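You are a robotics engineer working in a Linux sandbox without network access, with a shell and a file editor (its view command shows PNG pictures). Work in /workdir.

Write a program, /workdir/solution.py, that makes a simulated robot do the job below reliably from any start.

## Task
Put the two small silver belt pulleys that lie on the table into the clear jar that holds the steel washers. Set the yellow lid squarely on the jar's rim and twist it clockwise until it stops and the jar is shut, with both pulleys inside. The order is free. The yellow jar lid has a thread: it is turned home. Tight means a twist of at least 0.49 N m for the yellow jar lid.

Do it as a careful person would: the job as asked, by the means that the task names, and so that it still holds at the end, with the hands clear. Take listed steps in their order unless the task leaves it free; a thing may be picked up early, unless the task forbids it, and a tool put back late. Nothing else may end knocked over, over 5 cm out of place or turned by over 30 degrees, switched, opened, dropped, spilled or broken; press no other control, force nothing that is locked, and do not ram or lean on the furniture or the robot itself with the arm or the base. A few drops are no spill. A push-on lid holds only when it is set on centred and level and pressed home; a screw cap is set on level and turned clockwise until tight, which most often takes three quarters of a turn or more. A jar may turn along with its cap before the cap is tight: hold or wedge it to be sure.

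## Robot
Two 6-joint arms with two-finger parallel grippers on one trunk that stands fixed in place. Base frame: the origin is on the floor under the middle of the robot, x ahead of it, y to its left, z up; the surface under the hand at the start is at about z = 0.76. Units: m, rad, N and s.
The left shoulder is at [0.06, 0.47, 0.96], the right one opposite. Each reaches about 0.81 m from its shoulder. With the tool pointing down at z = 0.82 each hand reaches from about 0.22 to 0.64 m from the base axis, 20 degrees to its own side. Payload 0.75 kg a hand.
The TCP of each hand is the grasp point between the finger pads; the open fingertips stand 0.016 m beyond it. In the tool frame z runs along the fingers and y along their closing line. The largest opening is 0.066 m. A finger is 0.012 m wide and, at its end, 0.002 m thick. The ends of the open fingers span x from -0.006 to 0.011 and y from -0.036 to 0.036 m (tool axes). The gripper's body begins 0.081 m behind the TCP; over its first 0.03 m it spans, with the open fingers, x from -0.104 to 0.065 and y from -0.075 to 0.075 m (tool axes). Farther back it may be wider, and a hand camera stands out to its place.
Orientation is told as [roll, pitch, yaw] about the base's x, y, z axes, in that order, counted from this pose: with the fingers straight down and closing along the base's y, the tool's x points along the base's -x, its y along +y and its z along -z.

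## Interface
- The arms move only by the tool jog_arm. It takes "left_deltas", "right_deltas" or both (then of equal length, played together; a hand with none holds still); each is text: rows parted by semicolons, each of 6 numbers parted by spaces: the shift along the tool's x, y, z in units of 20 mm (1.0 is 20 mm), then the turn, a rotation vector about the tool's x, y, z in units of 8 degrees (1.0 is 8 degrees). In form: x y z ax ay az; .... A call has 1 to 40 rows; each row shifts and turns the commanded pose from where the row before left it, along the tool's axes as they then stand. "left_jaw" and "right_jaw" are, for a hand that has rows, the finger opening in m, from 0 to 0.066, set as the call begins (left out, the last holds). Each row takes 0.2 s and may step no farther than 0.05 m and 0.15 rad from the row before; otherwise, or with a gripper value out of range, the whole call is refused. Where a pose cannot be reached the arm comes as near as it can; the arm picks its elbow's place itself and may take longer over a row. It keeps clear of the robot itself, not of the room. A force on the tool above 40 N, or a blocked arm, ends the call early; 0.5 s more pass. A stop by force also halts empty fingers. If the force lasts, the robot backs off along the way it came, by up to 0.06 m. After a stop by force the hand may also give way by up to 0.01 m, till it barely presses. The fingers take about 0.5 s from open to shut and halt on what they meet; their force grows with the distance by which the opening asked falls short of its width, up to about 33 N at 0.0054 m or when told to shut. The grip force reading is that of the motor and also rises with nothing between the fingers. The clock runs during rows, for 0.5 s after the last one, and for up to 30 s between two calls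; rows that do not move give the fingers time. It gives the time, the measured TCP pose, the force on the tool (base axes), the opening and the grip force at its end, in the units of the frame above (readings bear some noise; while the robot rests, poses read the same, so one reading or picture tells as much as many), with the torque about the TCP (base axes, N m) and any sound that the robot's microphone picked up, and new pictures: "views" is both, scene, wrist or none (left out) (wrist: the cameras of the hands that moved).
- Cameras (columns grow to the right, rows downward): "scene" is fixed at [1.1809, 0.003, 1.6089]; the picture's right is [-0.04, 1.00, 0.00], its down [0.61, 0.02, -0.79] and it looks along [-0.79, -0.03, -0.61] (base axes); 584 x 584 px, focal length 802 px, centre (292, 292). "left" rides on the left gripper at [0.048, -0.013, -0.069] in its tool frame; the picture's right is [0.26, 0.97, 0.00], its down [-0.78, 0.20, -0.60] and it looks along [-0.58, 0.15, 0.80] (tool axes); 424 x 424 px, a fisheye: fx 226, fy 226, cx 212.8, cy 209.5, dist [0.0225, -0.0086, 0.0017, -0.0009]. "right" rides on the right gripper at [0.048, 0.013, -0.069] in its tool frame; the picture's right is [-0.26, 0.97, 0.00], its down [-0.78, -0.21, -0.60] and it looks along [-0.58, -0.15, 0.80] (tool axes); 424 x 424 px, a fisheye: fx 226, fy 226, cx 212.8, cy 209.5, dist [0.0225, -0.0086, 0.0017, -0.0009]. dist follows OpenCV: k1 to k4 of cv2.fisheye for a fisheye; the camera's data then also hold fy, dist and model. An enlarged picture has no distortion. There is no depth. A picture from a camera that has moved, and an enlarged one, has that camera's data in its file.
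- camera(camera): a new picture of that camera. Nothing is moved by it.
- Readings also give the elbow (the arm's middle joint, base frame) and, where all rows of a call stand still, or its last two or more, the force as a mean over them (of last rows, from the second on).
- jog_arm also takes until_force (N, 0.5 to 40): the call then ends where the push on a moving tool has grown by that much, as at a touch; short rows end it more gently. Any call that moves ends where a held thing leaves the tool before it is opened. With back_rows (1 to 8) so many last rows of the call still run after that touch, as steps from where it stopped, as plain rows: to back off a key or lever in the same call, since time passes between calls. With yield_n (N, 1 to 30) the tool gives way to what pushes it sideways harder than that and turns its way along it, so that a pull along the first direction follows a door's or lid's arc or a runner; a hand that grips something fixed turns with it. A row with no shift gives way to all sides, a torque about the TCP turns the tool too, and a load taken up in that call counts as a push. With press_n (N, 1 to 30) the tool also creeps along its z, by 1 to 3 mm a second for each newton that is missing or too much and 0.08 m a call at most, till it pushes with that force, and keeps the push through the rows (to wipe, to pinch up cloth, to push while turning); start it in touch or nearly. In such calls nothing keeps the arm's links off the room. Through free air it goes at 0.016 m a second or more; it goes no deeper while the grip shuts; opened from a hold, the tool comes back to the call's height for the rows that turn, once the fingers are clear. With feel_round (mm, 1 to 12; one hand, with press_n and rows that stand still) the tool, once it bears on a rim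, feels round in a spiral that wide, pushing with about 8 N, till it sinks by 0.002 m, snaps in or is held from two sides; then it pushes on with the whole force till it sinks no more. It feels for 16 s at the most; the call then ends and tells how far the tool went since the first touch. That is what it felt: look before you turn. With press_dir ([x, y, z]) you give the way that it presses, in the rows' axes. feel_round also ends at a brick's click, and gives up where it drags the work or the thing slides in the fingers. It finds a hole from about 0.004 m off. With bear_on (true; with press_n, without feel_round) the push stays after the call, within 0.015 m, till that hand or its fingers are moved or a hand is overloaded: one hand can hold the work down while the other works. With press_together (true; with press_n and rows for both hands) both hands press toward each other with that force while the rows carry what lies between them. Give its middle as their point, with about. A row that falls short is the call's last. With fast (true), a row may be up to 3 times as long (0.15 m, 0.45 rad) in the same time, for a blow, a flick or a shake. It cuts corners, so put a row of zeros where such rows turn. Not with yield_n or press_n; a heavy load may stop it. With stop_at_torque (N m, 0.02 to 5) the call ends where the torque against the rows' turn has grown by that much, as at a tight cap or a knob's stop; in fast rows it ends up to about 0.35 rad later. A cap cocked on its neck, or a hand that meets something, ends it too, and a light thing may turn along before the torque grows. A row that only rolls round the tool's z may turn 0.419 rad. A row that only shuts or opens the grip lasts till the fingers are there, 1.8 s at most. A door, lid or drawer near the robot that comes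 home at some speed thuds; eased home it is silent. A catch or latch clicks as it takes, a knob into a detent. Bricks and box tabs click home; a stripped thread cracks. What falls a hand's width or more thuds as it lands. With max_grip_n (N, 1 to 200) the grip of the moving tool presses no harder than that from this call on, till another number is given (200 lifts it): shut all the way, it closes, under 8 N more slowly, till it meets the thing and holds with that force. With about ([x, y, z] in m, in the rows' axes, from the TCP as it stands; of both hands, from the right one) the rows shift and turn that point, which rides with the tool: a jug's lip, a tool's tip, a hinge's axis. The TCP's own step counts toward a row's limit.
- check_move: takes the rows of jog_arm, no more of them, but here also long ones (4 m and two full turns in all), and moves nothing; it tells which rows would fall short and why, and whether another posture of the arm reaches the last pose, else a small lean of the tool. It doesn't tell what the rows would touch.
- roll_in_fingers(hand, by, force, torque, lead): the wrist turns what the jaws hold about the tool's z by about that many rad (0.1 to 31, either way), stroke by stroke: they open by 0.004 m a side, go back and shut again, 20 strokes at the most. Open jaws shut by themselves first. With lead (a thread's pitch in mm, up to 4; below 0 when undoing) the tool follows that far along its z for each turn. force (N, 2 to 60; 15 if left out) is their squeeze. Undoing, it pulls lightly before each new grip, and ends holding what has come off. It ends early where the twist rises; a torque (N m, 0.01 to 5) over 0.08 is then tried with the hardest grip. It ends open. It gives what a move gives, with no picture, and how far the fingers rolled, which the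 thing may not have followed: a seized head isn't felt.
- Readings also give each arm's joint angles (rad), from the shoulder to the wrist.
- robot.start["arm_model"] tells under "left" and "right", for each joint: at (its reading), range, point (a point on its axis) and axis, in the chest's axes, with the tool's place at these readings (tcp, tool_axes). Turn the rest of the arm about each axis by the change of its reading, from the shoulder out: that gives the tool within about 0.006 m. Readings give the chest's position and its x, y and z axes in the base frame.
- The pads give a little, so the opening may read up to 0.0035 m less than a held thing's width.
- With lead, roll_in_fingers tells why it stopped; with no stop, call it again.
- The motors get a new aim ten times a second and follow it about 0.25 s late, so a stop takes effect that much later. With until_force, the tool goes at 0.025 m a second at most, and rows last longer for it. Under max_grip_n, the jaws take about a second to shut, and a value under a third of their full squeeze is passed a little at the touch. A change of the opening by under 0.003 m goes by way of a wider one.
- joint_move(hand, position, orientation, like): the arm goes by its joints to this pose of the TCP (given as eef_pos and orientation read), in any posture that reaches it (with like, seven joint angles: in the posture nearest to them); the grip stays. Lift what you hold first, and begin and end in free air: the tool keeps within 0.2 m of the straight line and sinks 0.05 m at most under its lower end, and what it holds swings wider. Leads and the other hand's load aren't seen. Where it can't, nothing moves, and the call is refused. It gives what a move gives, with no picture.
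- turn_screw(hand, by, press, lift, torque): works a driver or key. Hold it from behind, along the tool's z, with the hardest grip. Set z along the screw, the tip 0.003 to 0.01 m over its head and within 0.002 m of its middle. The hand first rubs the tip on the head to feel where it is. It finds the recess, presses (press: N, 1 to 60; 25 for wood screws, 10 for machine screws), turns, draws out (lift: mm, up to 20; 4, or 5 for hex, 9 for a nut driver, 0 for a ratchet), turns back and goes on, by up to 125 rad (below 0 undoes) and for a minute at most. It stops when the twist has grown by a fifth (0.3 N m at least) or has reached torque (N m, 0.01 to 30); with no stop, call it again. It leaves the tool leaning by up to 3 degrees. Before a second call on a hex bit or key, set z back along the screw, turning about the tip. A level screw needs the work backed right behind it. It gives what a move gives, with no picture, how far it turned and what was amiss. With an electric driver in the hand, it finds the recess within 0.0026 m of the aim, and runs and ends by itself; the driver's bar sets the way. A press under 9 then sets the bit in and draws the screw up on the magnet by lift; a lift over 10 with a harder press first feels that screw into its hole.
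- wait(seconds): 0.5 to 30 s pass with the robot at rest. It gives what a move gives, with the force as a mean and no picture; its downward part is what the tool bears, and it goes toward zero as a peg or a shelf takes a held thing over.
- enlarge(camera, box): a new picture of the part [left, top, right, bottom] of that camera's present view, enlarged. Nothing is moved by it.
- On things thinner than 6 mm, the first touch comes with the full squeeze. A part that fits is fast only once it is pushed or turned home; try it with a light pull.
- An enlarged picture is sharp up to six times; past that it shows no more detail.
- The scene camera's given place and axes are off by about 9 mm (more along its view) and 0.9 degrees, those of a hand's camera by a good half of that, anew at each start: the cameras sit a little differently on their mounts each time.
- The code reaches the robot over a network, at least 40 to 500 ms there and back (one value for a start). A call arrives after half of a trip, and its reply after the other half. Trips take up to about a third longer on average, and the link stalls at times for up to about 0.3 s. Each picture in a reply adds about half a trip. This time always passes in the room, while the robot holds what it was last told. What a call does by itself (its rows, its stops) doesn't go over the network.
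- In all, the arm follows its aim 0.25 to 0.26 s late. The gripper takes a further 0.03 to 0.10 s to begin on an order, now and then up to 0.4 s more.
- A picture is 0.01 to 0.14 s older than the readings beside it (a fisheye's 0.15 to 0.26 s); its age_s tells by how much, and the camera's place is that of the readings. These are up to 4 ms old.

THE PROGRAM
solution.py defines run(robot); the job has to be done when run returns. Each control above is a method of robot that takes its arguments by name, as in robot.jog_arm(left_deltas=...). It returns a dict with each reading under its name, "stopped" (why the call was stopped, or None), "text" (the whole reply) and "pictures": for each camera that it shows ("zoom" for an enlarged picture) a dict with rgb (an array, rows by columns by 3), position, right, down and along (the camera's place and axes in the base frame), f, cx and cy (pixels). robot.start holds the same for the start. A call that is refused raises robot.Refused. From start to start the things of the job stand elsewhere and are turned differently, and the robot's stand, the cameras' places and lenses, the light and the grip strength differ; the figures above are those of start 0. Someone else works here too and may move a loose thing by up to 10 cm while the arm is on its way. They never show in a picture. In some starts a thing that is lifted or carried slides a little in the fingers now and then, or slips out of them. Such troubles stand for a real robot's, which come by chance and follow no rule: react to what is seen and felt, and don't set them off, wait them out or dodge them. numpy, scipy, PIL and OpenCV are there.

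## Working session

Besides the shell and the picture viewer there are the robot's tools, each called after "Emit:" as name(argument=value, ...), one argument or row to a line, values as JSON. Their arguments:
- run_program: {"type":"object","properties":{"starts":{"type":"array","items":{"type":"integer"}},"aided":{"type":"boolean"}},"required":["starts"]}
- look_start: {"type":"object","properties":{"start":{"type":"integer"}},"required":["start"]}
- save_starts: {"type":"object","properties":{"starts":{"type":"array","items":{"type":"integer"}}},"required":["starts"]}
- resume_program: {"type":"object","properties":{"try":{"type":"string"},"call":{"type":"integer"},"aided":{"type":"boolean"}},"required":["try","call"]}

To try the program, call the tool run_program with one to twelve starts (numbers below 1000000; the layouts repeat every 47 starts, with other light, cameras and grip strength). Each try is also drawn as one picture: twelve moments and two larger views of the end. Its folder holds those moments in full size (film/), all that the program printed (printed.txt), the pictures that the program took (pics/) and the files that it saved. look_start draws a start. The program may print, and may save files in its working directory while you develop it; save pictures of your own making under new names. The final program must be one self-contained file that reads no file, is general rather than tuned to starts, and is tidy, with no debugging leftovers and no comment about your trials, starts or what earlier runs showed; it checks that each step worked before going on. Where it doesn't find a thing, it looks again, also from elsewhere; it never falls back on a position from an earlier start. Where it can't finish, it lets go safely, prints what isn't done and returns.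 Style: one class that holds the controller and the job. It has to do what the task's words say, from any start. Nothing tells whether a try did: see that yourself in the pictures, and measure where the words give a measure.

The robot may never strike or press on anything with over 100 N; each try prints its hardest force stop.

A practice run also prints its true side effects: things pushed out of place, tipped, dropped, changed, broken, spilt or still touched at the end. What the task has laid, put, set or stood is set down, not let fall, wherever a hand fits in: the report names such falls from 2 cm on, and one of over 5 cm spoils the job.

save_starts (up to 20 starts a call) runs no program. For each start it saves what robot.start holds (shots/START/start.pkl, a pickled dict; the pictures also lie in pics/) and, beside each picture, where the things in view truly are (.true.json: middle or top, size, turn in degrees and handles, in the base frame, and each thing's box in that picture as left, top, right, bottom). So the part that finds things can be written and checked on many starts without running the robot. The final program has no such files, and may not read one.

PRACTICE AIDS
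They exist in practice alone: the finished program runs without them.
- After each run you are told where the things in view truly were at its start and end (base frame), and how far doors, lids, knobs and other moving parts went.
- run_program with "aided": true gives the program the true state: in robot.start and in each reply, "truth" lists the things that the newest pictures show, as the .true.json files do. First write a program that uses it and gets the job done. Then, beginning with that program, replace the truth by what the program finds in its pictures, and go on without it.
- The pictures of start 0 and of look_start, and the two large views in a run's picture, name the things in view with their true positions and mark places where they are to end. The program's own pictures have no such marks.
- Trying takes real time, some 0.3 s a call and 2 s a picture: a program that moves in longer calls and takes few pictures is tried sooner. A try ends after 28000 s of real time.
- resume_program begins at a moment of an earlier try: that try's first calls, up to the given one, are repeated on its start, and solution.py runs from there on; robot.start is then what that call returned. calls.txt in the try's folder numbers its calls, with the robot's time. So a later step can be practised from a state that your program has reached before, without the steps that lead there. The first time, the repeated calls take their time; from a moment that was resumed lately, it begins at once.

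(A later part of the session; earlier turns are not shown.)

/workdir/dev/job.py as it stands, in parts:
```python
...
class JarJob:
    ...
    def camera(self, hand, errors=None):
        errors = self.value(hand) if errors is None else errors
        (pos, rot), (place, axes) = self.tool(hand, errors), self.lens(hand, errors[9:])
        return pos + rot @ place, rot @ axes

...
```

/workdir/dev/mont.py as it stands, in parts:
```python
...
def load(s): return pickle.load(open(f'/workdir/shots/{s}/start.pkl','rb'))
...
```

Emit:
run_program(
  starts=[445301,171262,789494,790333,236080,63342,318831,148104,790425,515068,502802,290104],
)

```text
start 445301: the program ran to its end; ended at 329 s after 244 calls; force stops 0; side effects: none; picture: runs/032_start445301/film.png
truly, at the start (base frame, m): belt pulley middle [0.44, -0.035, 0.768], turned -172.0 degrees; washer jar middle [0.359, 0.021, 0.808], turned -14.0 degrees; belt pulley middle [0.504, 0.007, 0.768], turned -79.0 degrees; steel washer middle [0.36, 0.021, 0.774], turned 46.0 degrees; steel washer middle [0.359, 0.021, 0.771], turned 26.0 degrees; steel washer middle [0.36, 0.021, 0.768], turned 6.0 degrees; yellow jar lid middle [0.51, -0.17, 0.775], turned -90.0 degrees; yellow sticky flag middle [0.685, 0.148, 0.777], turned 85.0 degrees
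truly, at the end (base frame, m): belt pulley middle [0.358, 0.019, 0.784], turned 154.0 degrees; washer jar middle [0.359, 0.02, 0.808], turned -15.0 degrees; belt pulley middle [0.359, 0.021, 0.8], turned -107.0 degrees
Trouble: lost sight of the second pulley
Done: both pulleys are in the jar and its lid is tight (0.79 N m as read).

start 171262: the program ran to its end; ended at 242 s after 232 calls; force stops 0; side effects: none; picture: runs/032_start171262/film.png
truly, at the start (base frame, m): belt pulley middle [0.368, 0.085, 0.768], turned 6.0 degrees; washer jar middle [0.331, -0.077, 0.808], turned -74.0 degrees; belt pulley middle [0.457, 0.12, 0.768], turned -158.0 degrees; steel washer middle [0.331, -0.078, 0.774], turned -13.0 degrees; steel washer middle [0.331, -0.077, 0.771], turned -34.0 degrees; steel washer middle [0.331, -0.078, 0.768], turned -54.0 degrees; steel washer middle [0.331, -0.077, 0.765], turned -74.0 degrees; yellow jar lid middle [0.46, -0.12, 0.775], turned -90.0 degrees; yellow sticky flag middle [0.635, 0.198, 0.777], turned 85.0 degrees; yellow sticky flag middle [0.699, 0.181, 0.779], turned 178.0 degrees
truly, at the end (base frame, m): belt pulley middle [0.32, -0.079, 0.784], turned 173.0 degrees; washer jar middle [0.334, -0.078, 0.808], turned -70.0 degrees; belt pulley middle [0.344, -0.081, 0.784], turned -54.0 degrees; marker pen middle [0.61, -0.4, 0.769], turned -78.0 degrees; sponge middle [0.62, -0.57, 0.776]; yellow jar lid middle [0.334, -0.078, 0.845], turned 5.0 degrees
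truly, parts that move: cardboard box lid turns from 0 (shut) to 150 (open) degrees: -0 at the start, -0 to -0 on the way, -0 at the end
Done: both pulleys are in the jar and its lid is tight (0.79 N m as read).

start 789494: the program ran to its end; ended at 248 s after 219 calls; force stops 0; side effects: none; picture: runs/032_start789494/film.png
truly, at the start (base frame, m): belt pulley middle [0.536, -0.7, 0.768], turned 85.0 degrees; washer jar middle [0.473, -0.75, 0.808], turned -44.0 degrees; belt pulley middle [0.501, -0.506, 0.768], turned 163.0 degrees
truly, at the end (base frame, m): belt pulley middle [0.472, -0.75, 0.784], turned 158.0 degrees; washer jar middle [0.473, -0.75, 0.808], turned -42.0 degrees; belt pulley middle [0.483, -0.758, 0.793], turned 121.0 degrees; yellow jar lid middle [0.473, -0.75, 0.845], turned -35.0 degrees; steel washer middle [0.471, -0.749, 0.774], turned 18.0 degrees; steel washer middle [0.471, -0.749, 0.771], turned -2.0 degrees; steel washer middle [0.472, -0.75, 0.768], turned -22.0 degrees; steel washer middle [0.472, -0.749, 0.765], turned -42.0 degrees
truly, parts that move: cardboard box lid turns from 0 (shut) to 150 (open) degrees: -0 at the start, -0 to -0 on the way, -0 at the end; control box power switch turns from -9 (shut) to 9 (open) degrees: 9 at the start, 9 to 9 on the way, 9 at the end
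Done: both pulleys are in the jar and its lid is tight (0.76 N m as read).

start 790333: the program ran to its end; ended at 262 s after 248 calls; force stops 0; side effects: none; picture: runs/032_start790333/film.png
truly, at the start (base frame, m): belt pulley middle [0.446, 0.202, 0.768], turned 17.0 degrees; washer jar middle [0.394, -0.061, 0.808], turned -47.0 degrees; belt pulley middle [0.31, 0.044, 0.768], turned -64.0 degrees; yellow jar lid middle [0.41, -0.17, 0.775], turned -90.0 degrees; steel washer middle [0.395, -0.062, 0.774], turned 13.0 degrees; steel washer middle [0.394, -0.061, 0.771], turned -7.0 degrees; steel washer middle [0.394, -0.061, 0.765], turned -47.0 degrees; yellow sticky flag middle [0.585, 0.148, 0.777], turned 85.0 degrees; yellow sticky flag middle [0.649, 0.131, 0.779], turned 178.0 degrees; eraser middle [0.55, -0.32, 0.766], turned -110.0 degrees; yellow sticky flag middle [0.624, -0.118, 0.76], turned 138.0 degrees; black board middle [0.684, 0.124, 0.768], turned -92.0 degrees; white block middle [0.685, 0.356, 0.883]
truly, at the end (base frame, m): belt pulley middle [0.398, -0.059, 0.783], turned -27.0 degrees; washer jar middle [0.397, -0.059, 0.808], turned -47.0 degrees; belt pulley middle [0.384, -0.055, 0.79], turned -75.0 degrees; marker pen middle [0.56, -0.45, 0.769], turned -78.0 degrees; eraser middle [0.55, -0.32, 0.766], turned -110.0 degrees; sponge middle [0.57, -0.62, 0.776]; cardboard box lid middle [0.711, 0.355, 0.874], turned to -0.0 degrees (shut 0.0, open 150.0)
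truly, parts that move: cardboard box lid turns from 0 (shut) to 150 (open) degrees: -0 at the start, -0 to -0 on the way, -0 at the end; self test button slides from 0 (shut) to 2 (open) mm: -0 at the start, -0 to -0 on the way, -0 at the end; control box power switch turns from -9 (shut) to 9 (open) degrees: 9 at the start, 9 to 9 on the way, 9 at the end
Trouble: lost sight of the first pulley
Done: both pulleys are in the jar and its lid is tight (0.78 N m as read).

start 236080: the program ran to its end; ended at 321 s after 315 calls; force stops 0; side effects: none; picture: runs/032_start236080/film.png
truly, at the start (base frame, m): belt pulley middle [0.426, 0.159, 0.768], turned -79.0 degrees; washer jar middle [0.483, -0.008, 0.808], turned -42.0 degrees; belt pulley middle [0.408, 0.205, 0.768], turned -72.0 degrees; steel washer middle [0.484, -0.009, 0.774], turned 19.0 degrees; steel washer middle [0.483, -0.008, 0.771], turned -2.0 degrees; steel washer middle [0.484, -0.009, 0.768], turned -22.0 degrees; steel washer middle [0.483, -0.008, 0.765], turned -42.0 degrees; yellow jar lid middle [0.56, -0.12, 0.775], turned -90.0 degrees
truly, at the end (base frame, m): belt pulley middle [0.469, -0.005, 0.784], turned 3.0 degrees; washer jar middle [0.484, -0.009, 0.808], turned -43.0 degrees; belt pulley middle [0.486, -0.018, 0.784], turned -74.0 degrees
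Done: both pulleys are in the jar and its lid is tight (0.80 N m as read).

start 63342: the program ran to its end; ended at 263 s after 227 calls; force stops 0; side effects: none; picture: runs/032_start63342/film.png
truly, at the start (base frame, m): belt pulley middle [0.31, 0.731, 0.768], turned -117.0 degrees; washer jar middle [0.45, 0.511, 0.808], turned 173.0 degrees; belt pulley middle [0.486, 0.634, 0.768], turned -110.0 degrees; steel washer middle [0.449, 0.511, 0.774], turned -126.0 degrees; steel washer middle [0.45, 0.511, 0.771], turned -147.0 degrees; steel washer middle [0.45, 0.511, 0.765], turned 173.0 degrees; yellow jar lid middle [0.622, 0.523, 0.775], turned -45.0 degrees
truly, at the end (base frame, m): washer jar middle [0.451, 0.509, 0.808], turned 175.0 degrees; yellow jar lid middle [0.451, 0.509, 0.845], turned 57.0 degrees; steel washer middle [0.45, 0.51, 0.774], turned -125.0 degrees; steel washer middle [0.45, 0.51, 0.768], turned -165.0 degrees
truly, parts that move: cardboard box lid turns from 0 (shut) to 150 (open) degrees: -0 at the start, -0 to -0 on the way, -0 at the end; home button slides from 0 (shut) to 2 (open) mm: -0 at the start, -0 to -0 on the way, -0 at the end; clear button slides from 0 (shut) to 2 (open) mm: -0 at the start, -0 to -0 on the way, -0 at the end
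Trouble: lost sight of the second pulley
Done: both pulleys are in the jar and its lid is tight (0.78 N m as read).

start 318831: the program ran to its end; ended at 355 s after 253 calls; force stops 0; side effects: none; picture: runs/032_start318831/film.png
truly, at the start (base frame, m): belt pulley middle [0.503, -0.036, 0.768], turned 10.0 degrees; washer jar middle [0.372, -0.092, 0.808], turned 142.0 degrees; belt pulley middle [0.52, 0.165, 0.768], turned -176.0 degrees; steel washer middle [0.371, -0.091, 0.774], turned -158.0 degrees; steel washer middle [0.372, -0.092, 0.771], turned -178.0 degrees; steel washer middle [0.371, -0.091, 0.768], turned 162.0 degrees; steel washer middle [0.372, -0.092, 0.765], turned 142.0 degrees; yellow jar lid middle [0.51, -0.17, 0.775], turned -90.0 degrees; yellow sticky flag middle [0.685, 0.148, 0.777], turned 85.0 degrees
truly, at the end (base frame, m): belt pulley middle [0.373, -0.1, 0.784], turned -35.0 degrees; washer jar middle [0.361, -0.091, 0.808], turned 138.0 degrees; belt pulley middle [0.36, -0.083, 0.783], turned 166.0 degrees; yellow jar lid middle [0.361, -0.091, 0.845], turned 1.0 degrees
truly, parts that move: cardboard box lid turns from 0 (shut) to 150 (open) degrees: -0 at the start, -0 to -0 on the way, -0 at the end; self test button slides from 0 (shut) to 2 (open) mm: -0 at the start, -0 to -0 on the way, -0 at the end; clear button slides from 0 (shut) to 2 (open) mm: -0 at the start, -0 to -0 on the way, -0 at the end
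Trouble: stopped in row 5 (right hand): the held thing left the tool; the commanded pose is now the measured one
Done: both pulleys are in the jar and its lid is tight (0.79 N m as read).

start 148104: the program ran to its end; ended at 246 s after 238 calls; force stops 0; side effects: none; picture: runs/032_start148104/film.png
truly, at the start (base frame, m): belt pulley middle [0.557, -0.516, 0.768], turned 76.0 degrees; washer jar middle [0.519, -0.648, 0.808], turned -136.0 degrees; belt pulley middle [0.633, -0.486, 0.768], turned -123.0 degrees
truly, at the end (base frame, m): belt pulley middle [0.526, -0.649, 0.783], turned 77.0 degrees; washer jar middle [0.523, -0.648, 0.808], turned -131.0 degrees; belt pulley middle [0.507, -0.648, 0.784], turned -93.0 degrees; yellow jar lid middle [0.523, -0.648, 0.845], turned -20.0 degrees; steel washer middle [0.528, -0.649, 0.774], turned -69.0 degrees; steel washer middle [0.526, -0.648, 0.771], turned -91.0 degrees; steel washer middle [0.525, -0.649, 0.768], turned -111.0 degrees; steel washer middle [0.525, -0.648, 0.765], turned -131.0 degrees
truly, parts that move: cardboard box lid turns from 0 (shut) to 150 (open) degrees: -0 at the start, -0 to -0 on the way, -0 at the end; control box power switch turns from -9 (shut) to 9 (open) degrees: 9 at the start, 9 to 9 on the way, 9 at the end
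Trouble: stopped in row 5 (right hand): the held thing left the tool; the commanded pose is now the measured one
Done: both pulleys are in the jar and its lid is tight (0.80 N m as read).

start 790425: the program ran to its end; ended at 370 s after 318 calls; force stops 0; side effects: none; picture: runs/032_start790425/film.png
truly, at the start (base frame, m): belt pulley middle [0.467, 0.002, 0.768], turned 110.0 degrees; washer jar middle [0.332, 0.059, 0.808], turned -106.0 degrees; belt pulley middle [0.391, 0.081, 0.768], turned -81.0 degrees; yellow jar lid middle [0.46, -0.12, 0.775], turned -90.0 degrees; steel washer middle [0.332, 0.058, 0.774], turned -46.0 degrees; steel washer middle [0.332, 0.059, 0.771], turned -66.0 degrees; steel washer middle [0.332, 0.058, 0.768], turned -86.0 degrees; steel washer middle [0.332, 0.059, 0.765], turned -106.0 degrees; eraser middle [0.6, -0.27, 0.766], turned -110.0 degrees; yellow sticky flag middle [0.635, 0.198, 0.777], turned 85.0 degrees; yellow sticky flag middle [0.674, -0.068, 0.76], turned 138.0 degrees
truly, at the end (base frame, m): washer jar middle [0.335, 0.056, 0.808], turned -138.0 degrees; belt pulley middle [0.349, 0.056, 0.784], turned -87.0 degrees; marker pen middle [0.61, -0.4, 0.769], turned -78.0 degrees; sponge middle [0.62, -0.57, 0.776]
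truly, parts that move: cardboard box lid turns from 0 (shut) to 150 (open) degrees: -0 at the start, -0 to -0 on the way, -0 at the end
Trouble: stopped in row 9 (left hand): the held thing left the tool; the commanded pose is now the measured one
Trouble: stopped in row 5 (left hand): the held thing left the tool; the commanded pose is now the measured one
Done: both pulleys are in the jar and its lid is tight (0.80 N m as read).

start 515068: the program ran to its end; ended at 358 s after 319 calls; force stops 0; side effects: none; picture: runs/032_start515068/film.png
truly, at the start (base frame, m): belt pulley middle [0.455, 0.045, 0.768], turned 166.0 degrees; washer jar middle [0.364, 0.071, 0.808], turned -147.0 degrees; belt pulley middle [0.443, 0.22, 0.768], turned 142.0 degrees; yellow jar lid middle [0.46, -0.12, 0.775], turned -90.0 degrees; steel washer middle [0.363, 0.07, 0.774], turned -87.0 degrees; steel washer middle [0.364, 0.071, 0.771], turned -107.0 degrees; steel washer middle [0.363, 0.07, 0.768], turned -127.0 degrees; steel washer middle [0.364, 0.071, 0.765], turned -147.0 degrees
truly, at the end (base frame, m): belt pulley middle [0.369, 0.063, 0.784], turned 168.0 degrees; washer jar middle [0.368, 0.075, 0.808], turned -145.0 degrees; belt pulley middle [0.364, 0.084, 0.784], turned -165.0 degrees; marker pen middle [0.61, -0.4, 0.769], turned -78.0 degrees; sponge middle [0.62, -0.57, 0.776]; yellow jar lid middle [0.368, 0.075, 0.845], turned 11.0 degrees
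truly, parts that move: cardboard box lid turns from 0 (shut) to 150 (open) degrees: -0 at the start, -0 to -0 on the way, -0 at the end
Done: both pulleys are in the jar and its lid is tight (0.78 N m as read).

start 502802: the program ran to its end; ended at 307 s after 296 calls; force stops 0; side effects: none; picture: runs/032_start502802/film.png
truly, at the start (base frame, m): belt pulley middle [0.519, 0.106, 0.768], turned 127.0 degrees; washer jar middle [0.365, -0.03, 0.808], turned 177.0 degrees; belt pulley middle [0.422, -0.024, 0.768], turned 129.0 degrees; steel washer middle [0.364, -0.03, 0.774], turned -123.0 degrees; steel washer middle [0.365, -0.03, 0.771], turned -143.0 degrees; steel washer middle [0.365, -0.03, 0.765], turned 177.0 degrees; yellow jar lid middle [0.51, -0.17, 0.775], turned -90.0 degrees; flat usb plug middle [0.666, 0.656, 0.764], turned -5.0 degrees
truly, at the end (base frame, m): belt pulley middle [0.366, -0.027, 0.783], turned 151.0 degrees; washer jar middle [0.367, -0.029, 0.808], turned 177.0 degrees; belt pulley middle [0.365, -0.044, 0.786], turned 162.0 degrees; marker pen middle [0.66, -0.45, 0.769], turned -78.0 degrees
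truly, parts that move: cardboard box lid turns from 0 (shut) to 150 (open) degrees: -0 at the start, -0 to -0 on the way, -0 at the end; home button slides from 0 (shut) to 2 (open) mm: -0 at the start, -0 to -0 on the way, -0 at the end; clear button slides from 0 (shut) to 2 (open) mm: -0 at the start, -0 to -0 on the way, -0 at the end; control box power switch turns from -9 (shut) to 9 (open) degrees: 9 at the start, 9 to 9 on the way, 9 at the end
Done: both pulleys are in the jar and its lid is tight (0.80 N m as read).

start 290104: the program ran to its end; ended at 402 s after 314 calls; force stops 0; side effects: none; picture: runs/032_start290104/film.png
truly, at the start (base frame, m): belt pulley middle [0.453, 0.131, 0.768], turned 112.0 degrees; washer jar middle [0.416, -0.011, 0.808], turned 104.0 degrees; belt pulley middle [0.277, 0.095, 0.768], turned -97.0 degrees; yellow jar lid middle [0.41, -0.17, 0.775], turned -90.0 degrees; steel washer middle [0.416, -0.01, 0.774], turned 164.0 degrees; steel washer middle [0.416, -0.011, 0.771], turned 144.0 degrees; steel washer middle [0.416, -0.01, 0.768], turned 124.0 degrees; steel washer middle [0.416, -0.011, 0.765], turned 104.0 degrees; yellow sticky flag middle [0.585, 0.148, 0.777], turned 85.0 degrees; eraser middle [0.55, -0.32, 0.766], turned -110.0 degrees; yellow sticky flag middle [0.649, 0.131, 0.779], turned 178.0 degrees; yellow sticky flag middle [0.624, -0.118, 0.76], turned 138.0 degrees; black board middle [0.684, 0.124, 0.768], turned -92.0 degrees; small screwdriver middle [0.663, -0.194, 0.767], turned -53.0 degrees
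truly, at the end (base frame, m): belt pulley middle [0.432, -0.007, 0.784], turned 105.0 degrees; washer jar middle [0.419, -0.011, 0.808], turned 104.0 degrees; belt pulley middle [0.416, -0.014, 0.784], turned -89.0 degrees; marker pen middle [0.56, -0.45, 0.769], turned -78.0 degrees; eraser middle [0.55, -0.32, 0.766], turned -110.0 degrees; sponge middle [0.57, -0.62, 0.776]
truly, parts that move: cardboard box lid turns from 0 (shut) to 150 (open) degrees: -0 at the start, -0 to -0 on the way, -0 at the end
Trouble: lost sight of the first pulley
Done: both pulleys are in the jar and its lid is tight (0.78 N m as read).
```

```bash
cd /workdir/dev; cat > tops.py <<'E'
# top view into the open jar with the lid in hand (zoom followed at once by a hand picture), and the end view
import sys,glob,os,cv2,numpy as np
ims=[]
for d in sorted(glob.glob('/workdir/runs/'+sys.argv[1]+'*')):
    calls=[l.split() for l in open(d+'/calls.txt') if l[0].isdigit()]
    pics=[c for c in calls if c[3] in('camera','enlarge')]
    fs=[f for f in sorted(glob.glob(d+'/pics/*.png')) if not os.path.basename(f).startswith('000')]
    k=[i for i in range(12,len(pics)-1) if pics[i][3]=='enlarge' and pics[i+1][3]=='camera' and int(pics[i+1][0])==int(pics[i][0])+1 and 'scene' not in fs[i+1]]
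    im=cv2.resize(cv2.imread(fs[k[0]]),(260,260),interpolation=cv2.INTER_AREA) if k else np.zeros((260,260,3),np.uint8)
    cv2.putText(im,d.split('start')[-1],(5,25),0,.8,(0,0,255),2); ims.append(im)
    if k: print(os.path.basename(d),'check_hold at call',pics[k[0]+1][0])
while len(ims)%6: ims.append(ims[0]*0)
cv2.imwrite('m.png',np.vstack([np.hstack(ims[i:i+6]) for i in range(0,len(ims),6)]))
E
python3 tops.py 032; awk '$1>95{printf "%s:%s%s ", $1, substr($4,1,3), (NF>4?"!":"")}' ../runs/032_start148104/calls.txt; echo; awk '$1>115&&$1<130' ../runs/032_start148104/calls.txt
```

```text
032_start148104 check_hold at call 113
032_start171262 check_hold at call 125
032_start236080 check_hold at call 183
032_start290104 check_hold at call 177
032_start318831 check_hold at call 129
032_start445301 check_hold at call 143
032_start502802 check_hold at call 162
032_start515068 check_hold at call 186
032_start63342 check_hold at call 127
032_start789494 check_hold at call 116
032_start790333 check_hold at call 147
032_start790425 check_hold at call 128
96:jog 97:cam 98:enl 99:jog 100:jog 101:jog 102:jog 103:jog 104:jog 105:jog 106:jog 107:jog 108:jog 109:jog 110:jog 111:cam 112:enl 113:cam 114:jog 115:jog 116:jog 117:jog 118:jog 119:jog 120:jog 121:jog 122:jog 123:jog 124:jog 125:jog 126:jog 127:jog 128:jog 129:jog 130:jog 131:jog 132:jog 133:jog 134:jog 135:jog 136:jog 137:jog 138:cam 139:enl 140:jog 141:jog 142:cam 143:enl 144:jog 145:jog 146:jog 147:jog 148:jog 149:jog 150:jog 151:jog 152:jog 153:jog 154:jog 155:jog 156:jog 157:jog 158:jog 159:jog 160:jog 161:jog 162:jog 163:jog 164:jog 165:jog 166:jog 167:jog 168:jog 169:jog 170:jog 171:jog 172:jog 173:jog 174:joi 175:jog 176:cam 177:enl 178:jog 179:cam 180:enl 181:jog 182:jog 183:cam 184:enl 185:jog 186:jog 187:jog 188:jog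 189:jog 190:jog 191:jog 192:jog 193:jog 194:jog 195:jog 196:joi 197:cam 198:enl 199:jog 200:cam 201:enl 202:jog 203:cam 204:enl 205:jog 206:jog 207:jog 208:jog 209:jog 210:jog 211:jog 212:jog 213:jog 214:jog 215:jog 216:jog 217:jog 218:jog 219:jog 220:jog 221:jog 222:jog 223:joi 224:cam 225:jog 226:jog 227:jog 228:jog 229:jog 230:jog 231:jog 232:jog 233:jog 234:jog 235:cam 236:enl 237:jog 238:joi 
116 109.0 s jog_arm
117 109.9 s jog_arm
118 110.6 s jog_arm
119 111.4 s jog_arm
120 112.2 s jog_arm
121 112.9 s jog_arm
122 113.7 s jog_arm
123 114.5 s jog_arm
124 115.2 s jog_arm
125 116.0 s jog_arm
126 116.8 s jog_arm
127 117.5 s jog_arm
128 118.3 s jog_arm
129 119.1 s jog_arm
```

View /workdir/dev/m.png

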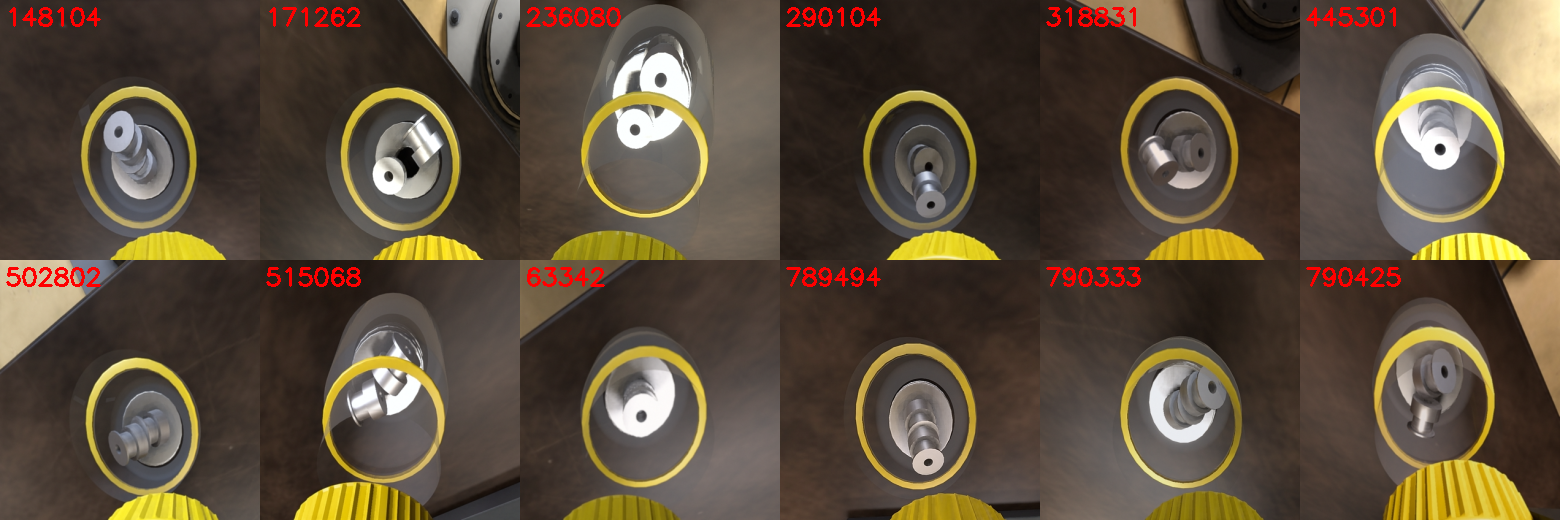

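```bash
cd /workdir; cat > solution.py <<'E'
def run(robot):
    for t in robot.camera(camera="right").get("truth",[]):
        if t["name"] in ("washer jar","yellow jar lid"): print(t)
E
cd dev; python3 - <<'E'
import glob,json,cv2,numpy as np
ims=[]
for d in sorted(glob.glob('/workdir/runs/032*')):
    fs=[f for f in sorted(glob.glob(d+'/pics/*.json')) if 'zoom' not in f and 'scene' not in f and 'true' not in f]
    js=[(f,json.load(open(f))) for f in fs]
    fs=[f for f,j in js if j.get('along',j.get('forward',[0,0,0]))[2]>0.2]
    im=np.ascontiguousarray(cv2.imread(fs[-1][:-4]+'png')[60:320,90:350][::-1,::-1])
    cv2.putText(im,d.split('start')[-1],(5,25),0,.8,(0,0,255),2); ims.append(im)
cv2.imwrite('m.png',np.vstack([np.hstack(ims[i:i+6]) for i in range(0,len(ims),6)]))
E
```

```text
(no output)
```

View /workdir/dev/m.png

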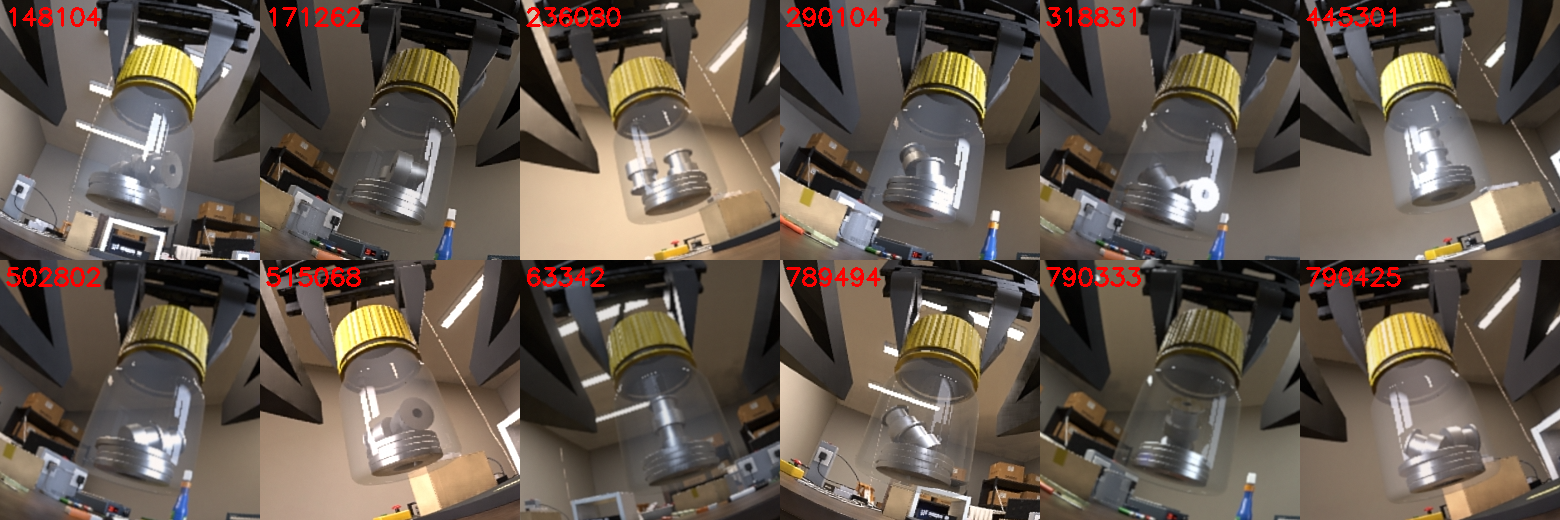

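Emit:
resume_program(
  try="032_start148104",
  call=137,
  aided=true,
)

```text
start 148104: the program ran to its end; ended at 128 s after 1 calls; force stops 0; side effects: none; picture: runs/033_start148104/film.png
truly, at the start (base frame, m): belt pulley middle [0.557, -0.516, 0.768], turned 76.0 degrees; washer jar middle [0.519, -0.648, 0.808], turned -136.0 degrees; belt pulley middle [0.633, -0.486, 0.768], turned -123.0 degrees
truly, at the end (base frame, m): belt pulley middle [0.52, -0.65, 0.783], turned 56.0 degrees; washer jar middle [0.521, -0.648, 0.808], turned -136.0 degrees; belt pulley middle [0.508, -0.649, 0.795], turned -111.0 degrees; yellow jar lid middle [0.521, -0.648, 0.847], turned -126.0 degrees; steel washer middle [0.521, -0.649, 0.774], turned -76.0 degrees; steel washer middle [0.522, -0.649, 0.771], turned -96.0 degrees; steel washer middle [0.521, -0.649, 0.768], turned -116.0 degrees; yellow sticky flag middle [0.73, -0.663, 0.777], turned 40.0 degrees; yellow sticky flag middle [0.764, -0.72, 0.779], turned 133.0 degrees; black board middle [0.783, -0.75, 0.768], turned -137.0 degrees; small screwdriver middle [0.544, -0.96, 0.767], turned -98.0 degrees; eraser middle [0.375, -0.969, 0.766], turned -155.0 degrees; sticky note pad middle [0.545, -1.025, 0.769], turned -115.0 degrees; white block middle [0.949, -0.586, 0.883]
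truly, parts that move: cardboard box lid turns from 0 (shut) to 150 (open) degrees: -0 at the start, -0 to -0 on the way, -0 at the end
{'name': 'washer jar', 'centre': [0.521, -0.648, 0.808], 'size': [0.058, 0.058, 0.096], 'yaw': -136.0, 'tilt': 0, 'foot_top_z': [0.76, 0.856]}
{'name': 'yellow jar lid', 'centre': [0.521, -0.648, 0.847], 'size': [0.053, 0.053, 0.03], 'yaw': -126.0, 'tilt': 0, 'foot_top_z': [0.832, 0.862]}
```

Emit:
resume_program(
  try="032_start148104",
  call=206,
  aided=true,
)

```text
start 148104: the program ran to its end; ended at 205 s after 1 calls; force stops 0; side effects: jar tipped; washer tipped; washer tipped; washer tipped; washer tipped; jar was pushed out of place; picture: runs/034_start148104/film.png
truly, at the start (base frame, m): belt pulley middle [0.557, -0.516, 0.768], turned 76.0 degrees; washer jar middle [0.519, -0.648, 0.808], turned -136.0 degrees; belt pulley middle [0.633, -0.486, 0.768], turned -123.0 degrees
truly, at the end (base frame, m): belt pulley middle [0.578, -0.712, 0.785], turned -34.0 degrees; washer jar middle [0.575, -0.708, 0.799], turned -149.0 degrees; belt pulley middle [0.566, -0.697, 0.788], turned -148.0 degrees
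truly, parts that move: cardboard box lid turns from 0 (shut) to 150 (open) degrees: -0 at the start, -0 to -0 on the way, -0 at the end
{'name': 'washer jar', 'centre': [0.575, -0.708, 0.799], 'size': [0.058, 0.058, 0.096], 'yaw': -149.0, 'tilt': 75, 'foot_top_z': [0.747, 0.851]}
```

```bash
cd /workdir; cp dev/job.py solution.py; cmp solution.py runs/032_start63342/solution.py && echo restored
```

```text
restored
```

Emit:
run_program(
  starts=[502112,955006,236711,759182,18975,312950,921413,860559,88974,832801,834665,449952],
)

```text
start 502112: the program ran to its end; ended at 238 s after 227 calls; force stops 0; side effects: none; picture: runs/035_start502112/film.png
truly, at the start (base frame, m): belt pulley middle [0.346, 0.765, 0.768], turned -106.0 degrees; washer jar middle [0.481, 0.725, 0.808], turned 2.0 degrees; belt pulley middle [0.513, 0.601, 0.768], turned 111.0 degrees
truly, at the end (base frame, m): washer jar middle [0.477, 0.721, 0.808], turned 9.0 degrees; yellow jar lid middle [0.477, 0.721, 0.845], turned 60.0 degrees; steel washer middle [0.479, 0.722, 0.774], turned 70.0 degrees
truly, parts that move: cardboard box lid turns from 0 (shut) to 150 (open) degrees: -0 at the start, -0 to -0 on the way, -0 at the end; control box power switch turns from -9 (shut) to 9 (open) degrees: 9 at the start, 9 to 9 on the way, 9 at the end; home button slides from 0 (shut) to 2 (open) mm: -0 at the start, -0 to -0 on the way, -0 at the end
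Done: both pulleys are in the jar and its lid is tight (0.80 N m as read).

start 955006: the program ran to its end; ended at 346 s after 279 calls; force stops 0; side effects: none; picture: runs/035_start955006/film.png
truly, at the start (base frame, m): belt pulley middle [0.42, 0.168, 0.768], turned -145.0 degrees; washer jar middle [0.395, 0.04, 0.808], turned 78.0 degrees; belt pulley middle [0.307, 0.133, 0.768], turned 17.0 degrees; yellow jar lid middle [0.46, -0.12, 0.775], turned -90.0 degrees; steel washer middle [0.395, 0.041, 0.774], turned 138.0 degrees; steel washer middle [0.395, 0.04, 0.771], turned 118.0 degrees; steel washer middle [0.395, 0.041, 0.768], turned 98.0 degrees; steel washer middle [0.395, 0.04, 0.765], turned 78.0 degrees; eraser middle [0.6, -0.27, 0.766], turned -110.0 degrees; yellow sticky flag middle [0.674, -0.068, 0.76], turned 138.0 degrees
truly, at the end (base frame, m): belt pulley middle [0.379, 0.05, 0.784], turned -163.0 degrees; washer jar middle [0.379, 0.048, 0.808], turned 78.0 degrees; belt pulley middle [0.377, 0.052, 0.8], turned 21.0 degrees; marker pen middle [0.61, -0.4, 0.769], turned -78.0 degrees; sponge middle [0.62, -0.57, 0.776]
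truly, parts that move: cardboard box lid turns from 0 (shut) to 150 (open) degrees: -0 at the start, -0 to -0 on the way, -0 at the end
Trouble: the left hand has no proper grip on the pulley
Done: both pulleys are in the jar and its lid is tight (0.78 N m as read).

start 236711: the program ran to its end; ended at 245 s after 212 calls; force stops 0; side effects: none; picture: runs/035_start236711/film.png
truly, at the start (base frame, m): belt pulley middle [0.533, 0.656, 0.768], turned -83.0 degrees; washer jar middle [0.542, 0.453, 0.808], turned -115.0 degrees; belt pulley middle [0.375, 0.72, 0.768], turned -92.0 degrees; steel washer middle [0.541, 0.452, 0.774], turned -55.0 degrees; yellow jar lid middle [0.622, 0.523, 0.775], turned -45.0 degrees
truly, at the end (base frame, m): washer jar middle [0.542, 0.45, 0.808], turned -115.0 degrees; yellow jar lid middle [0.542, 0.45, 0.845], turned 55.0 degrees; steel washer middle [0.543, 0.449, 0.774], turned -55.0 degrees
truly, parts that move: cardboard box lid turns from 0 (shut) to 150 (open) degrees: -0 at the start, -0 to -0 on the way, -0 at the end; control box power switch turns from -9 (shut) to 9 (open) degrees: 9 at the start, 9 to 9 on the way, 9 at the end
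Done: both pulleys are in the jar and its lid is tight (0.76 N m as read).

start 759182: the program ran to its end; ended at 342 s after 322 calls; force stops 0; side effects: none; picture: runs/035_start759182/film.png
truly, at the start (base frame, m): belt pulley middle [0.345, 0.106, 0.768], turned -131.0 degrees; washer jar middle [0.408, 0.019, 0.808], turned -72.0 degrees; belt pulley middle [0.253, 0.079, 0.768], turned -10.0 degrees; yellow jar lid middle [0.41, -0.12, 0.775], turned -90.0 degrees; steel washer middle [0.408, 0.018, 0.774], turned -12.0 degrees; steel washer middle [0.408, 0.019, 0.771], turned -32.0 degrees; steel washer middle [0.408, 0.018, 0.768], turned -52.0 degrees; eraser middle [0.55, -0.27, 0.766], turned -110.0 degrees; yellow sticky flag middle [0.585, 0.198, 0.777], turned 85.0 degrees; yellow sticky flag middle [0.624, -0.068, 0.76], turned 138.0 degrees; yellow sticky flag middle [0.649, 0.181, 0.779], turned 178.0 degrees
truly, at the end (base frame, m): belt pulley middle [0.397, 0.005, 0.784], turned -176.0 degrees; washer jar middle [0.392, 0.011, 0.808], turned -71.0 degrees; belt pulley middle [0.384, 0.02, 0.784], turned 92.0 degrees; marker pen middle [0.56, -0.4, 0.769], turned -78.0 degrees; sponge middle [0.57, -0.57, 0.776]; eraser middle [0.55, -0.27, 0.766], turned -110.0 degrees; flux remover bottle middle [0.58, -0.73, 0.872], turned 110.0 degrees
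truly, parts that move: cardboard box lid turns from 0 (shut) to 150 (open) degrees: -0 at the start, -0 to -0 on the way, -0 at the end; control box power switch turns from -9 (shut) to 9 (open) degrees: 9 at the start, 9 to 9 on the way, 9 at the end
Trouble: the left hand has no proper grip on the pulley
Done: both pulleys are in the jar and its lid is tight (0.79 N m as read).

start 18975: the program ran to its end; ended at 308 s after 288 calls; force stops 0; side effects: none; picture: runs/035_start18975/film.png
truly, at the start (base frame, m): belt pulley middle [0.497, 0.08, 0.768], turned -52.0 degrees; washer jar middle [0.456, -0.007, 0.808], turned 158.0 degrees; belt pulley middle [0.425, 0.142, 0.768], turned -135.0 degrees; yellow jar lid middle [0.41, -0.17, 0.775], turned -90.0 degrees; steel washer middle [0.455, -0.007, 0.774], turned -142.0 degrees; steel washer middle [0.456, -0.007, 0.771], turned -162.0 degrees; steel washer middle [0.455, -0.007, 0.768], turned 178.0 degrees; steel washer middle [0.456, -0.007, 0.765], turned 158.0 degrees; yellow sticky flag middle [0.585, 0.148, 0.777], turned 85.0 degrees; yellow sticky flag middle [0.624, -0.118, 0.76], turned 138.0 degrees; eraser middle [0.55, -0.32, 0.766], turned -110.0 degrees; yellow sticky flag middle [0.649, 0.131, 0.779], turned 178.0 degrees; small screwdriver middle [0.663, -0.194, 0.767], turned -53.0 degrees
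truly, at the end (base frame, m): belt pulley middle [0.462, -0.007, 0.784], turned -24.0 degrees; washer jar middle [0.458, -0.006, 0.808], turned 154.0 degrees; belt pulley middle [0.462, -0.01, 0.8], turned -159.0 degrees; marker pen middle [0.56, -0.45, 0.769], turned -78.0 degrees; eraser middle [0.55, -0.32, 0.766], turned -110.0 degrees; sponge middle [0.57, -0.62, 0.776]
truly, parts that move: cardboard box lid turns from 0 (shut) to 150 (open) degrees: -0 at the start, -0 to -0 on the way, -0 at the end; control box power switch turns from -9 (shut) to 9 (open) degrees: 9 at the start, 9 to 9 on the way, 9 at the end; clear button slides from 0 (shut) to 2 (open) mm: -0 at the start, -0 to -0 on the way, -0 at the end
Done: both pulleys are in the jar and its lid is tight (0.77 N m as read).

start 312950: the program ran to its end; ended at 255 s after 224 calls; force stops 0; side effects: none; picture: runs/035_start312950/film.png
truly, at the start (base frame, m): belt pulley middle [0.368, 0.451, 0.768], turned 89.0 degrees; washer jar middle [0.296, 0.191, 0.808], turned 85.0 degrees; belt pulley middle [0.413, 0.426, 0.768], turned 136.0 degrees; flux remover bottle trigger middle [0.59, -0.509, 0.94], turned to -0.0 degrees (shut 0.0, open 20.0); flux remover bottle middle [0.58, -0.48, 0.872], turned 110.0 degrees; sponge middle [0.57, -0.32, 0.776]; circuit board middle [0.69, -0.4, 0.767], turned -94.0 degrees; steel washer middle [0.296, 0.192, 0.774], turned 145.0 degrees; steel washer middle [0.296, 0.191, 0.771], turned 125.0 degrees; steel washer middle [0.296, 0.192, 0.768], turned 105.0 degrees; steel washer middle [0.296, 0.191, 0.765], turned 85.0 degrees; circuit board middle [0.69, -0.29, 0.767], turned -84.0 degrees; marker pen middle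 [0.56, -0.15, 0.769], turned -78.0 degrees
truly, at the end (base frame, m): belt pulley middle [0.303, 0.203, 0.784], turned -35.0 degrees; washer jar middle [0.296, 0.19, 0.808], turned 84.0 degrees; belt pulley middle [0.295, 0.187, 0.784], turned 97.0 degrees; flux remover bottle trigger middle [0.59, -0.509, 0.94], turned to -0.0 degrees (shut 0.0, open 20.0); flux remover bottle middle [0.58, -0.48, 0.872], turned 110.0 degrees; yellow jar lid middle [0.296, 0.19, 0.845], turned 8.0 degrees; yellow sticky flag middle [0.585, 0.448, 0.777], turned 85.0 degrees; steel washer middle [0.297, 0.191, 0.774], turned 144.0 degrees; steel washer middle [0.296, 0.19, 0.771], turned 124.0 degrees; steel washer middle [0.296, 0.191, 0.768], turned 104.0 degrees; steel washer middle [0.296, 0.19, 0.765], turned 84.0 degrees; sponge middle [0.57, -0.32, 0.776]; yellow sticky flag middle [0.649, 0.431, 0.779], turned 178.0 degrees
truly, parts that move: flux remover bottle trigger turns from 0 (shut) to 20 (open) degrees: -0 at the start, -0 to -0 on the way, -0 at the end; cardboard box lid turns from 0 (shut) to 150 (open) degrees: -0 at the start, -0 to -0 on the way, -0 at the end
Done: both pulleys are in the jar and its lid is tight (0.83 N m as read).

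start 921413: the program ran to its end; ended at 250 s after 219 calls; force stops 0; side effects: none; picture: runs/035_start921413/film.png
truly, at the start (base frame, m): belt pulley middle [0.478, 0.744, 0.768], turned -94.0 degrees; washer jar middle [0.486, 0.461, 0.808], turned -151.0 degrees; belt pulley middle [0.367, 0.655, 0.768], turned -130.0 degrees
truly, at the end (base frame, m): belt pulley middle [0.488, 0.462, 0.784], turned -128.0 degrees; washer jar middle [0.488, 0.461, 0.808], turned -151.0 degrees; belt pulley middle [0.489, 0.461, 0.8], turned -161.0 degrees; yellow jar lid middle [0.488, 0.461, 0.845], turned 55.0 degrees; steel washer middle [0.487, 0.461, 0.774], turned -91.0 degrees; steel washer middle [0.488, 0.461, 0.771], turned -111.0 degrees; steel washer middle [0.487, 0.46, 0.768], turned -131.0 degrees; steel washer middle [0.488, 0.461, 0.765], turned -151.0 degrees
truly, parts that move: cardboard box lid turns from 0 (shut) to 150 (open) degrees: -0 at the start, -0 to -0 on the way, -0 at the end; control box power switch turns from -9 (shut) to 9 (open) degrees: 9 at the start, 9 to 9 on the way, 9 at the end
Done: both pulleys are in the jar and its lid is tight (0.76 N m as read).

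start 860559: the program ran to its end; ended at 272 s after 241 calls; force stops 0; side effects: none; picture: runs/035_start860559/film.png
truly, at the start (base frame, m): belt pulley middle [0.41, -0.022, 0.768], turned -102.0 degrees; washer jar middle [0.329, -0.007, 0.808], turned -135.0 degrees; belt pulley middle [0.314, 0.159, 0.768], turned 55.0 degrees; steel washer middle [0.328, -0.008, 0.774], turned -75.0 degrees; steel washer middle [0.329, -0.007, 0.771], turned -95.0 degrees; steel washer middle [0.328, -0.008, 0.768], turned -115.0 degrees; steel washer middle [0.329, -0.007, 0.765], turned -135.0 degrees; yellow jar lid middle [0.41, -0.17, 0.775], turned -90.0 degrees; yellow sticky flag middle [0.585, 0.148, 0.777], turned 85.0 degrees; yellow sticky flag middle [0.649, 0.131, 0.779], turned 178.0 degrees; black board middle [0.684, 0.124, 0.768], turned -92.0 degrees
truly, at the end (base frame, m): belt pulley middle [0.319, -0.014, 0.784], turned -56.0 degrees; washer jar middle [0.33, -0.007, 0.808], turned -133.0 degrees; belt pulley middle [0.334, -0.005, 0.784], turned 52.0 degrees; marker pen middle [0.56, -0.45, 0.769], turned -78.0 degrees; eraser middle [0.55, -0.32, 0.766], turned -110.0 degrees; sponge middle [0.57, -0.62, 0.776]
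truly, parts that move: cardboard box lid turns from 0 (shut) to 150 (open) degrees: -0 at the start, -0 to -0 on the way, -0 at the end
Done: both pulleys are in the jar and its lid is tight (0.73 N m as read).

start 88974: the program ran to its end; ended at 209 s after 213 calls; force stops 0; side effects: none; picture: runs/035_start88974/film.png
truly, at the start (base frame, m): belt pulley middle [0.431, 0.699, 0.768], turned -162.0 degrees; washer jar middle [0.502, 0.44, 0.808], turned 19.0 degrees; belt pulley middle [0.537, 0.624, 0.768], turned -55.0 degrees
truly, at the end (base frame, m): belt pulley middle [0.502, 0.442, 0.784], turned 155.0 degrees; washer jar middle [0.503, 0.443, 0.808], turned 19.0 degrees; belt pulley middle [0.503, 0.443, 0.8], turned -73.0 degrees; yellow jar lid middle [0.503, 0.443, 0.845], turned 54.0 degrees; steel washer middle [0.504, 0.443, 0.774], turned 79.0 degrees; steel washer middle [0.503, 0.442, 0.771], turned 59.0 degrees; steel washer middle [0.504, 0.443, 0.768], turned 39.0 degrees
truly, parts that move: cardboard box lid turns from 0 (shut) to 150 (open) degrees: -0 at the start, -0 to -0 on the way, -0 at the end
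Done: both pulleys are in the jar and its lid is tight (0.79 N m as read).

start 832801: the program ran to its end; ended at 276 s after 280 calls; force stops 0; side effects: none; picture: runs/035_start832801/film.png
truly, at the start (base frame, m): belt pulley middle [0.471, 0.725, 0.768], turned 25.0 degrees; washer jar middle [0.657, 0.515, 0.808], turned -49.0 degrees; belt pulley middle [0.397, 0.692, 0.768], turned -86.0 degrees
truly, at the end (base frame, m): belt pulley middle [0.67, 0.511, 0.784], turned -15.0 degrees; washer jar middle [0.659, 0.517, 0.808], turned -47.0 degrees; belt pulley middle [0.648, 0.52, 0.784], turned -145.0 degrees; yellow jar lid middle [0.659, 0.517, 0.845], turned 55.0 degrees; steel washer middle [0.66, 0.516, 0.774], turned 13.0 degrees
truly, parts that move: cardboard box lid turns from 0 (shut) to 150 (open) degrees: -0 at the start, -0 to -0 on the way, -0 at the end; control box power switch turns from -9 (shut) to 9 (open) degrees: 9 at the start, 9 to 9 on the way, 9 at the end
Done: both pulleys are in the jar and its lid is tight (0.82 N m as read).

start 834665: the program ran to its end; ended at 406 s after 295 calls; force stops 0; side effects: none; picture: runs/035_start834665/film.png
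truly, at the start (base frame, m): belt pulley middle [0.485, 0.199, 0.768], turned -152.0 degrees; washer jar middle [0.392, -0.026, 0.808], turned 76.0 degrees; belt pulley middle [0.449, 0.109, 0.768], turned -116.0 degrees; steel washer middle [0.392, -0.025, 0.774], turned 137.0 degrees; steel washer middle [0.392, -0.026, 0.771], turned 116.0 degrees; steel washer middle [0.392, -0.025, 0.768], turned 96.0 degrees; steel washer middle [0.392, -0.026, 0.765], turned 76.0 degrees; yellow jar lid middle [0.51, -0.17, 0.775], turned -90.0 degrees
truly, at the end (base frame, m): belt pulley middle [0.39, -0.011, 0.787], turned -169.0 degrees; washer jar middle [0.393, -0.025, 0.808], turned 72.0 degrees; belt pulley middle [0.393, -0.028, 0.783], turned -142.0 degrees
truly, parts that move: cardboard box lid turns from 0 (shut) to 150 (open) degrees: -0 at the start, -0 to -0 on the way, -0 at the end
Done: both pulleys are in the jar and its lid is tight (0.75 N m as read).

start 449952: the program ran to its end; ended at 231 s after 223 calls; force stops 0; side effects: none; picture: runs/035_start449952/film.png
truly, at the start (base frame, m): belt pulley middle [0.402, 0.719, 0.768], turned 122.0 degrees; washer jar middle [0.515, 0.642, 0.808], turned 58.0 degrees; belt pulley middle [0.509, 0.433, 0.768], turned -122.0 degrees
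truly, at the end (base frame, m): washer jar middle [0.516, 0.64, 0.808], turned 57.0 degrees; belt pulley middle [0.529, 0.646, 0.795], turned -139.0 degrees; yellow jar lid middle [0.516, 0.64, 0.845], turned 55.0 degrees; steel washer middle [0.516, 0.641, 0.774], turned 117.0 degrees; steel washer middle [0.517, 0.641, 0.768], turned 77.0 degrees
truly, parts that move: cardboard box lid turns from 0 (shut) to 150 (open) degrees: -0 at the start, -0 to -0 on the way, -0 at the end; clear button slides from 0 (shut) to 2 (open) mm: -0 at the start, -0 to -0 on the way, -0 at the end; home button slides from 0 (shut) to 2 (open) mm: -0 at the start, -0 to -0 on the way, -0 at the end; control box power switch turns from -9 (shut) to 9 (open) degrees: 9 at the start, 9 to 9 on the way, 9 at the end
Trouble: lost sight of the second pulley
Done: both pulleys are in the jar and its lid is tight (0.78 N m as read).
```

```bash
cd /workdir/dev; cat > sides2.py <<'E'
import glob,json,cv2,sys,numpy as np
ims=[]
for d in sorted(glob.glob('/workdir/runs/'+sys.argv[1]+'*')):
    fs=[f for f in sorted(glob.glob(d+'/pics/*.json')) if 'zoom' not in f and 'scene' not in f and 'true' not in f]
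    fs=[f for f in fs if json.load(open(f))['along'][2]>0.2]
    im=np.ascontiguousarray(cv2.imread(fs[-1][:-4]+'png')[60:320,90:350][::-1,::-1]) if fs else np.zeros((260,260,3),np.uint8)
    cv2.putText(im,d.split('start')[-1],(5,25),0,.8,(0,0,255),2); ims.append(im)
while len(ims)%6: ims.append(ims[0]*0)
cv2.imwrite('m.png',np.vstack([np.hstack(ims[i:i+6]) for i in range(0,len(ims),6)]))
E
python3 sides2.py 035; python3 - <<'E'
import glob,os,cv2,numpy as np
ims=[]
for s in ('955006','759182'):
    d='/workdir/runs/035_start'+s
    calls=[l.split() for l in open(d+'/calls.txt') if l[0].isdigit()]
    print(' '.join(c[0]+':'+c[3][:3] for c in calls[:140] if c[3]!='jog_arm'))
    pics=[c for c in calls if c[3] in('camera','enlarge')]
    fs=[f for f in sorted(glob.glob(d+'/pics/*.png')) if not os.path.basename(f).startswith('000')]
    sel=[(c[0],f) for c,f in zip(pics,fs) if 'left' in f][1:15]
    for c,f in sel:
        im=cv2.resize(cv2.imread(f)[0:320,52:372],(220,220),interpolation=cv2.INTER_AREA); cv2.putText(im,c,(5,25),0,.8,(0,0,255),2); ims.append(im)
cv2.imwrite('m2.png',np.vstack([np.hstack(ims[i:i+7]) for i in range(0,len(ims),7)]))
E
```

```text
1:cam 2:enl 3:enl 4:enl 5:enl 7:joi 8:cam 10:joi 11:cam 13:cam 14:enl 16:cam 17:enl 19:cam 20:enl 22:cam 23:enl 25:cam 26:enl 29:cam 30:enl 45:joi 47:cam 48:enl 50:cam 51:enl 54:cam 55:enl 68:cam 69:enl 72:cam 73:enl 84:cam 85:enl 88:cam 89:enl 102:cam 103:enl 106:cam 107:enl 117:cam 118:enl 121:cam 122:enl
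1:cam 2:enl 3:enl 4:enl 5:enl 6:enl 7:enl 9:joi 10:cam 12:joi 13:cam 15:cam 16:enl 18:cam 19:enl 21:cam 22:enl 24:cam 25:enl 27:cam 28:enl 31:cam 32:enl 47:joi 49:cam 50:enl 52:cam 53:enl 56:cam 57:enl 69:cam 70:enl 73:cam 74:enl 85:cam 86:enl 89:cam 90:enl 102:cam 103:enl 106:cam 107:enl 118:cam 119:enl 122:cam 123:enl
```

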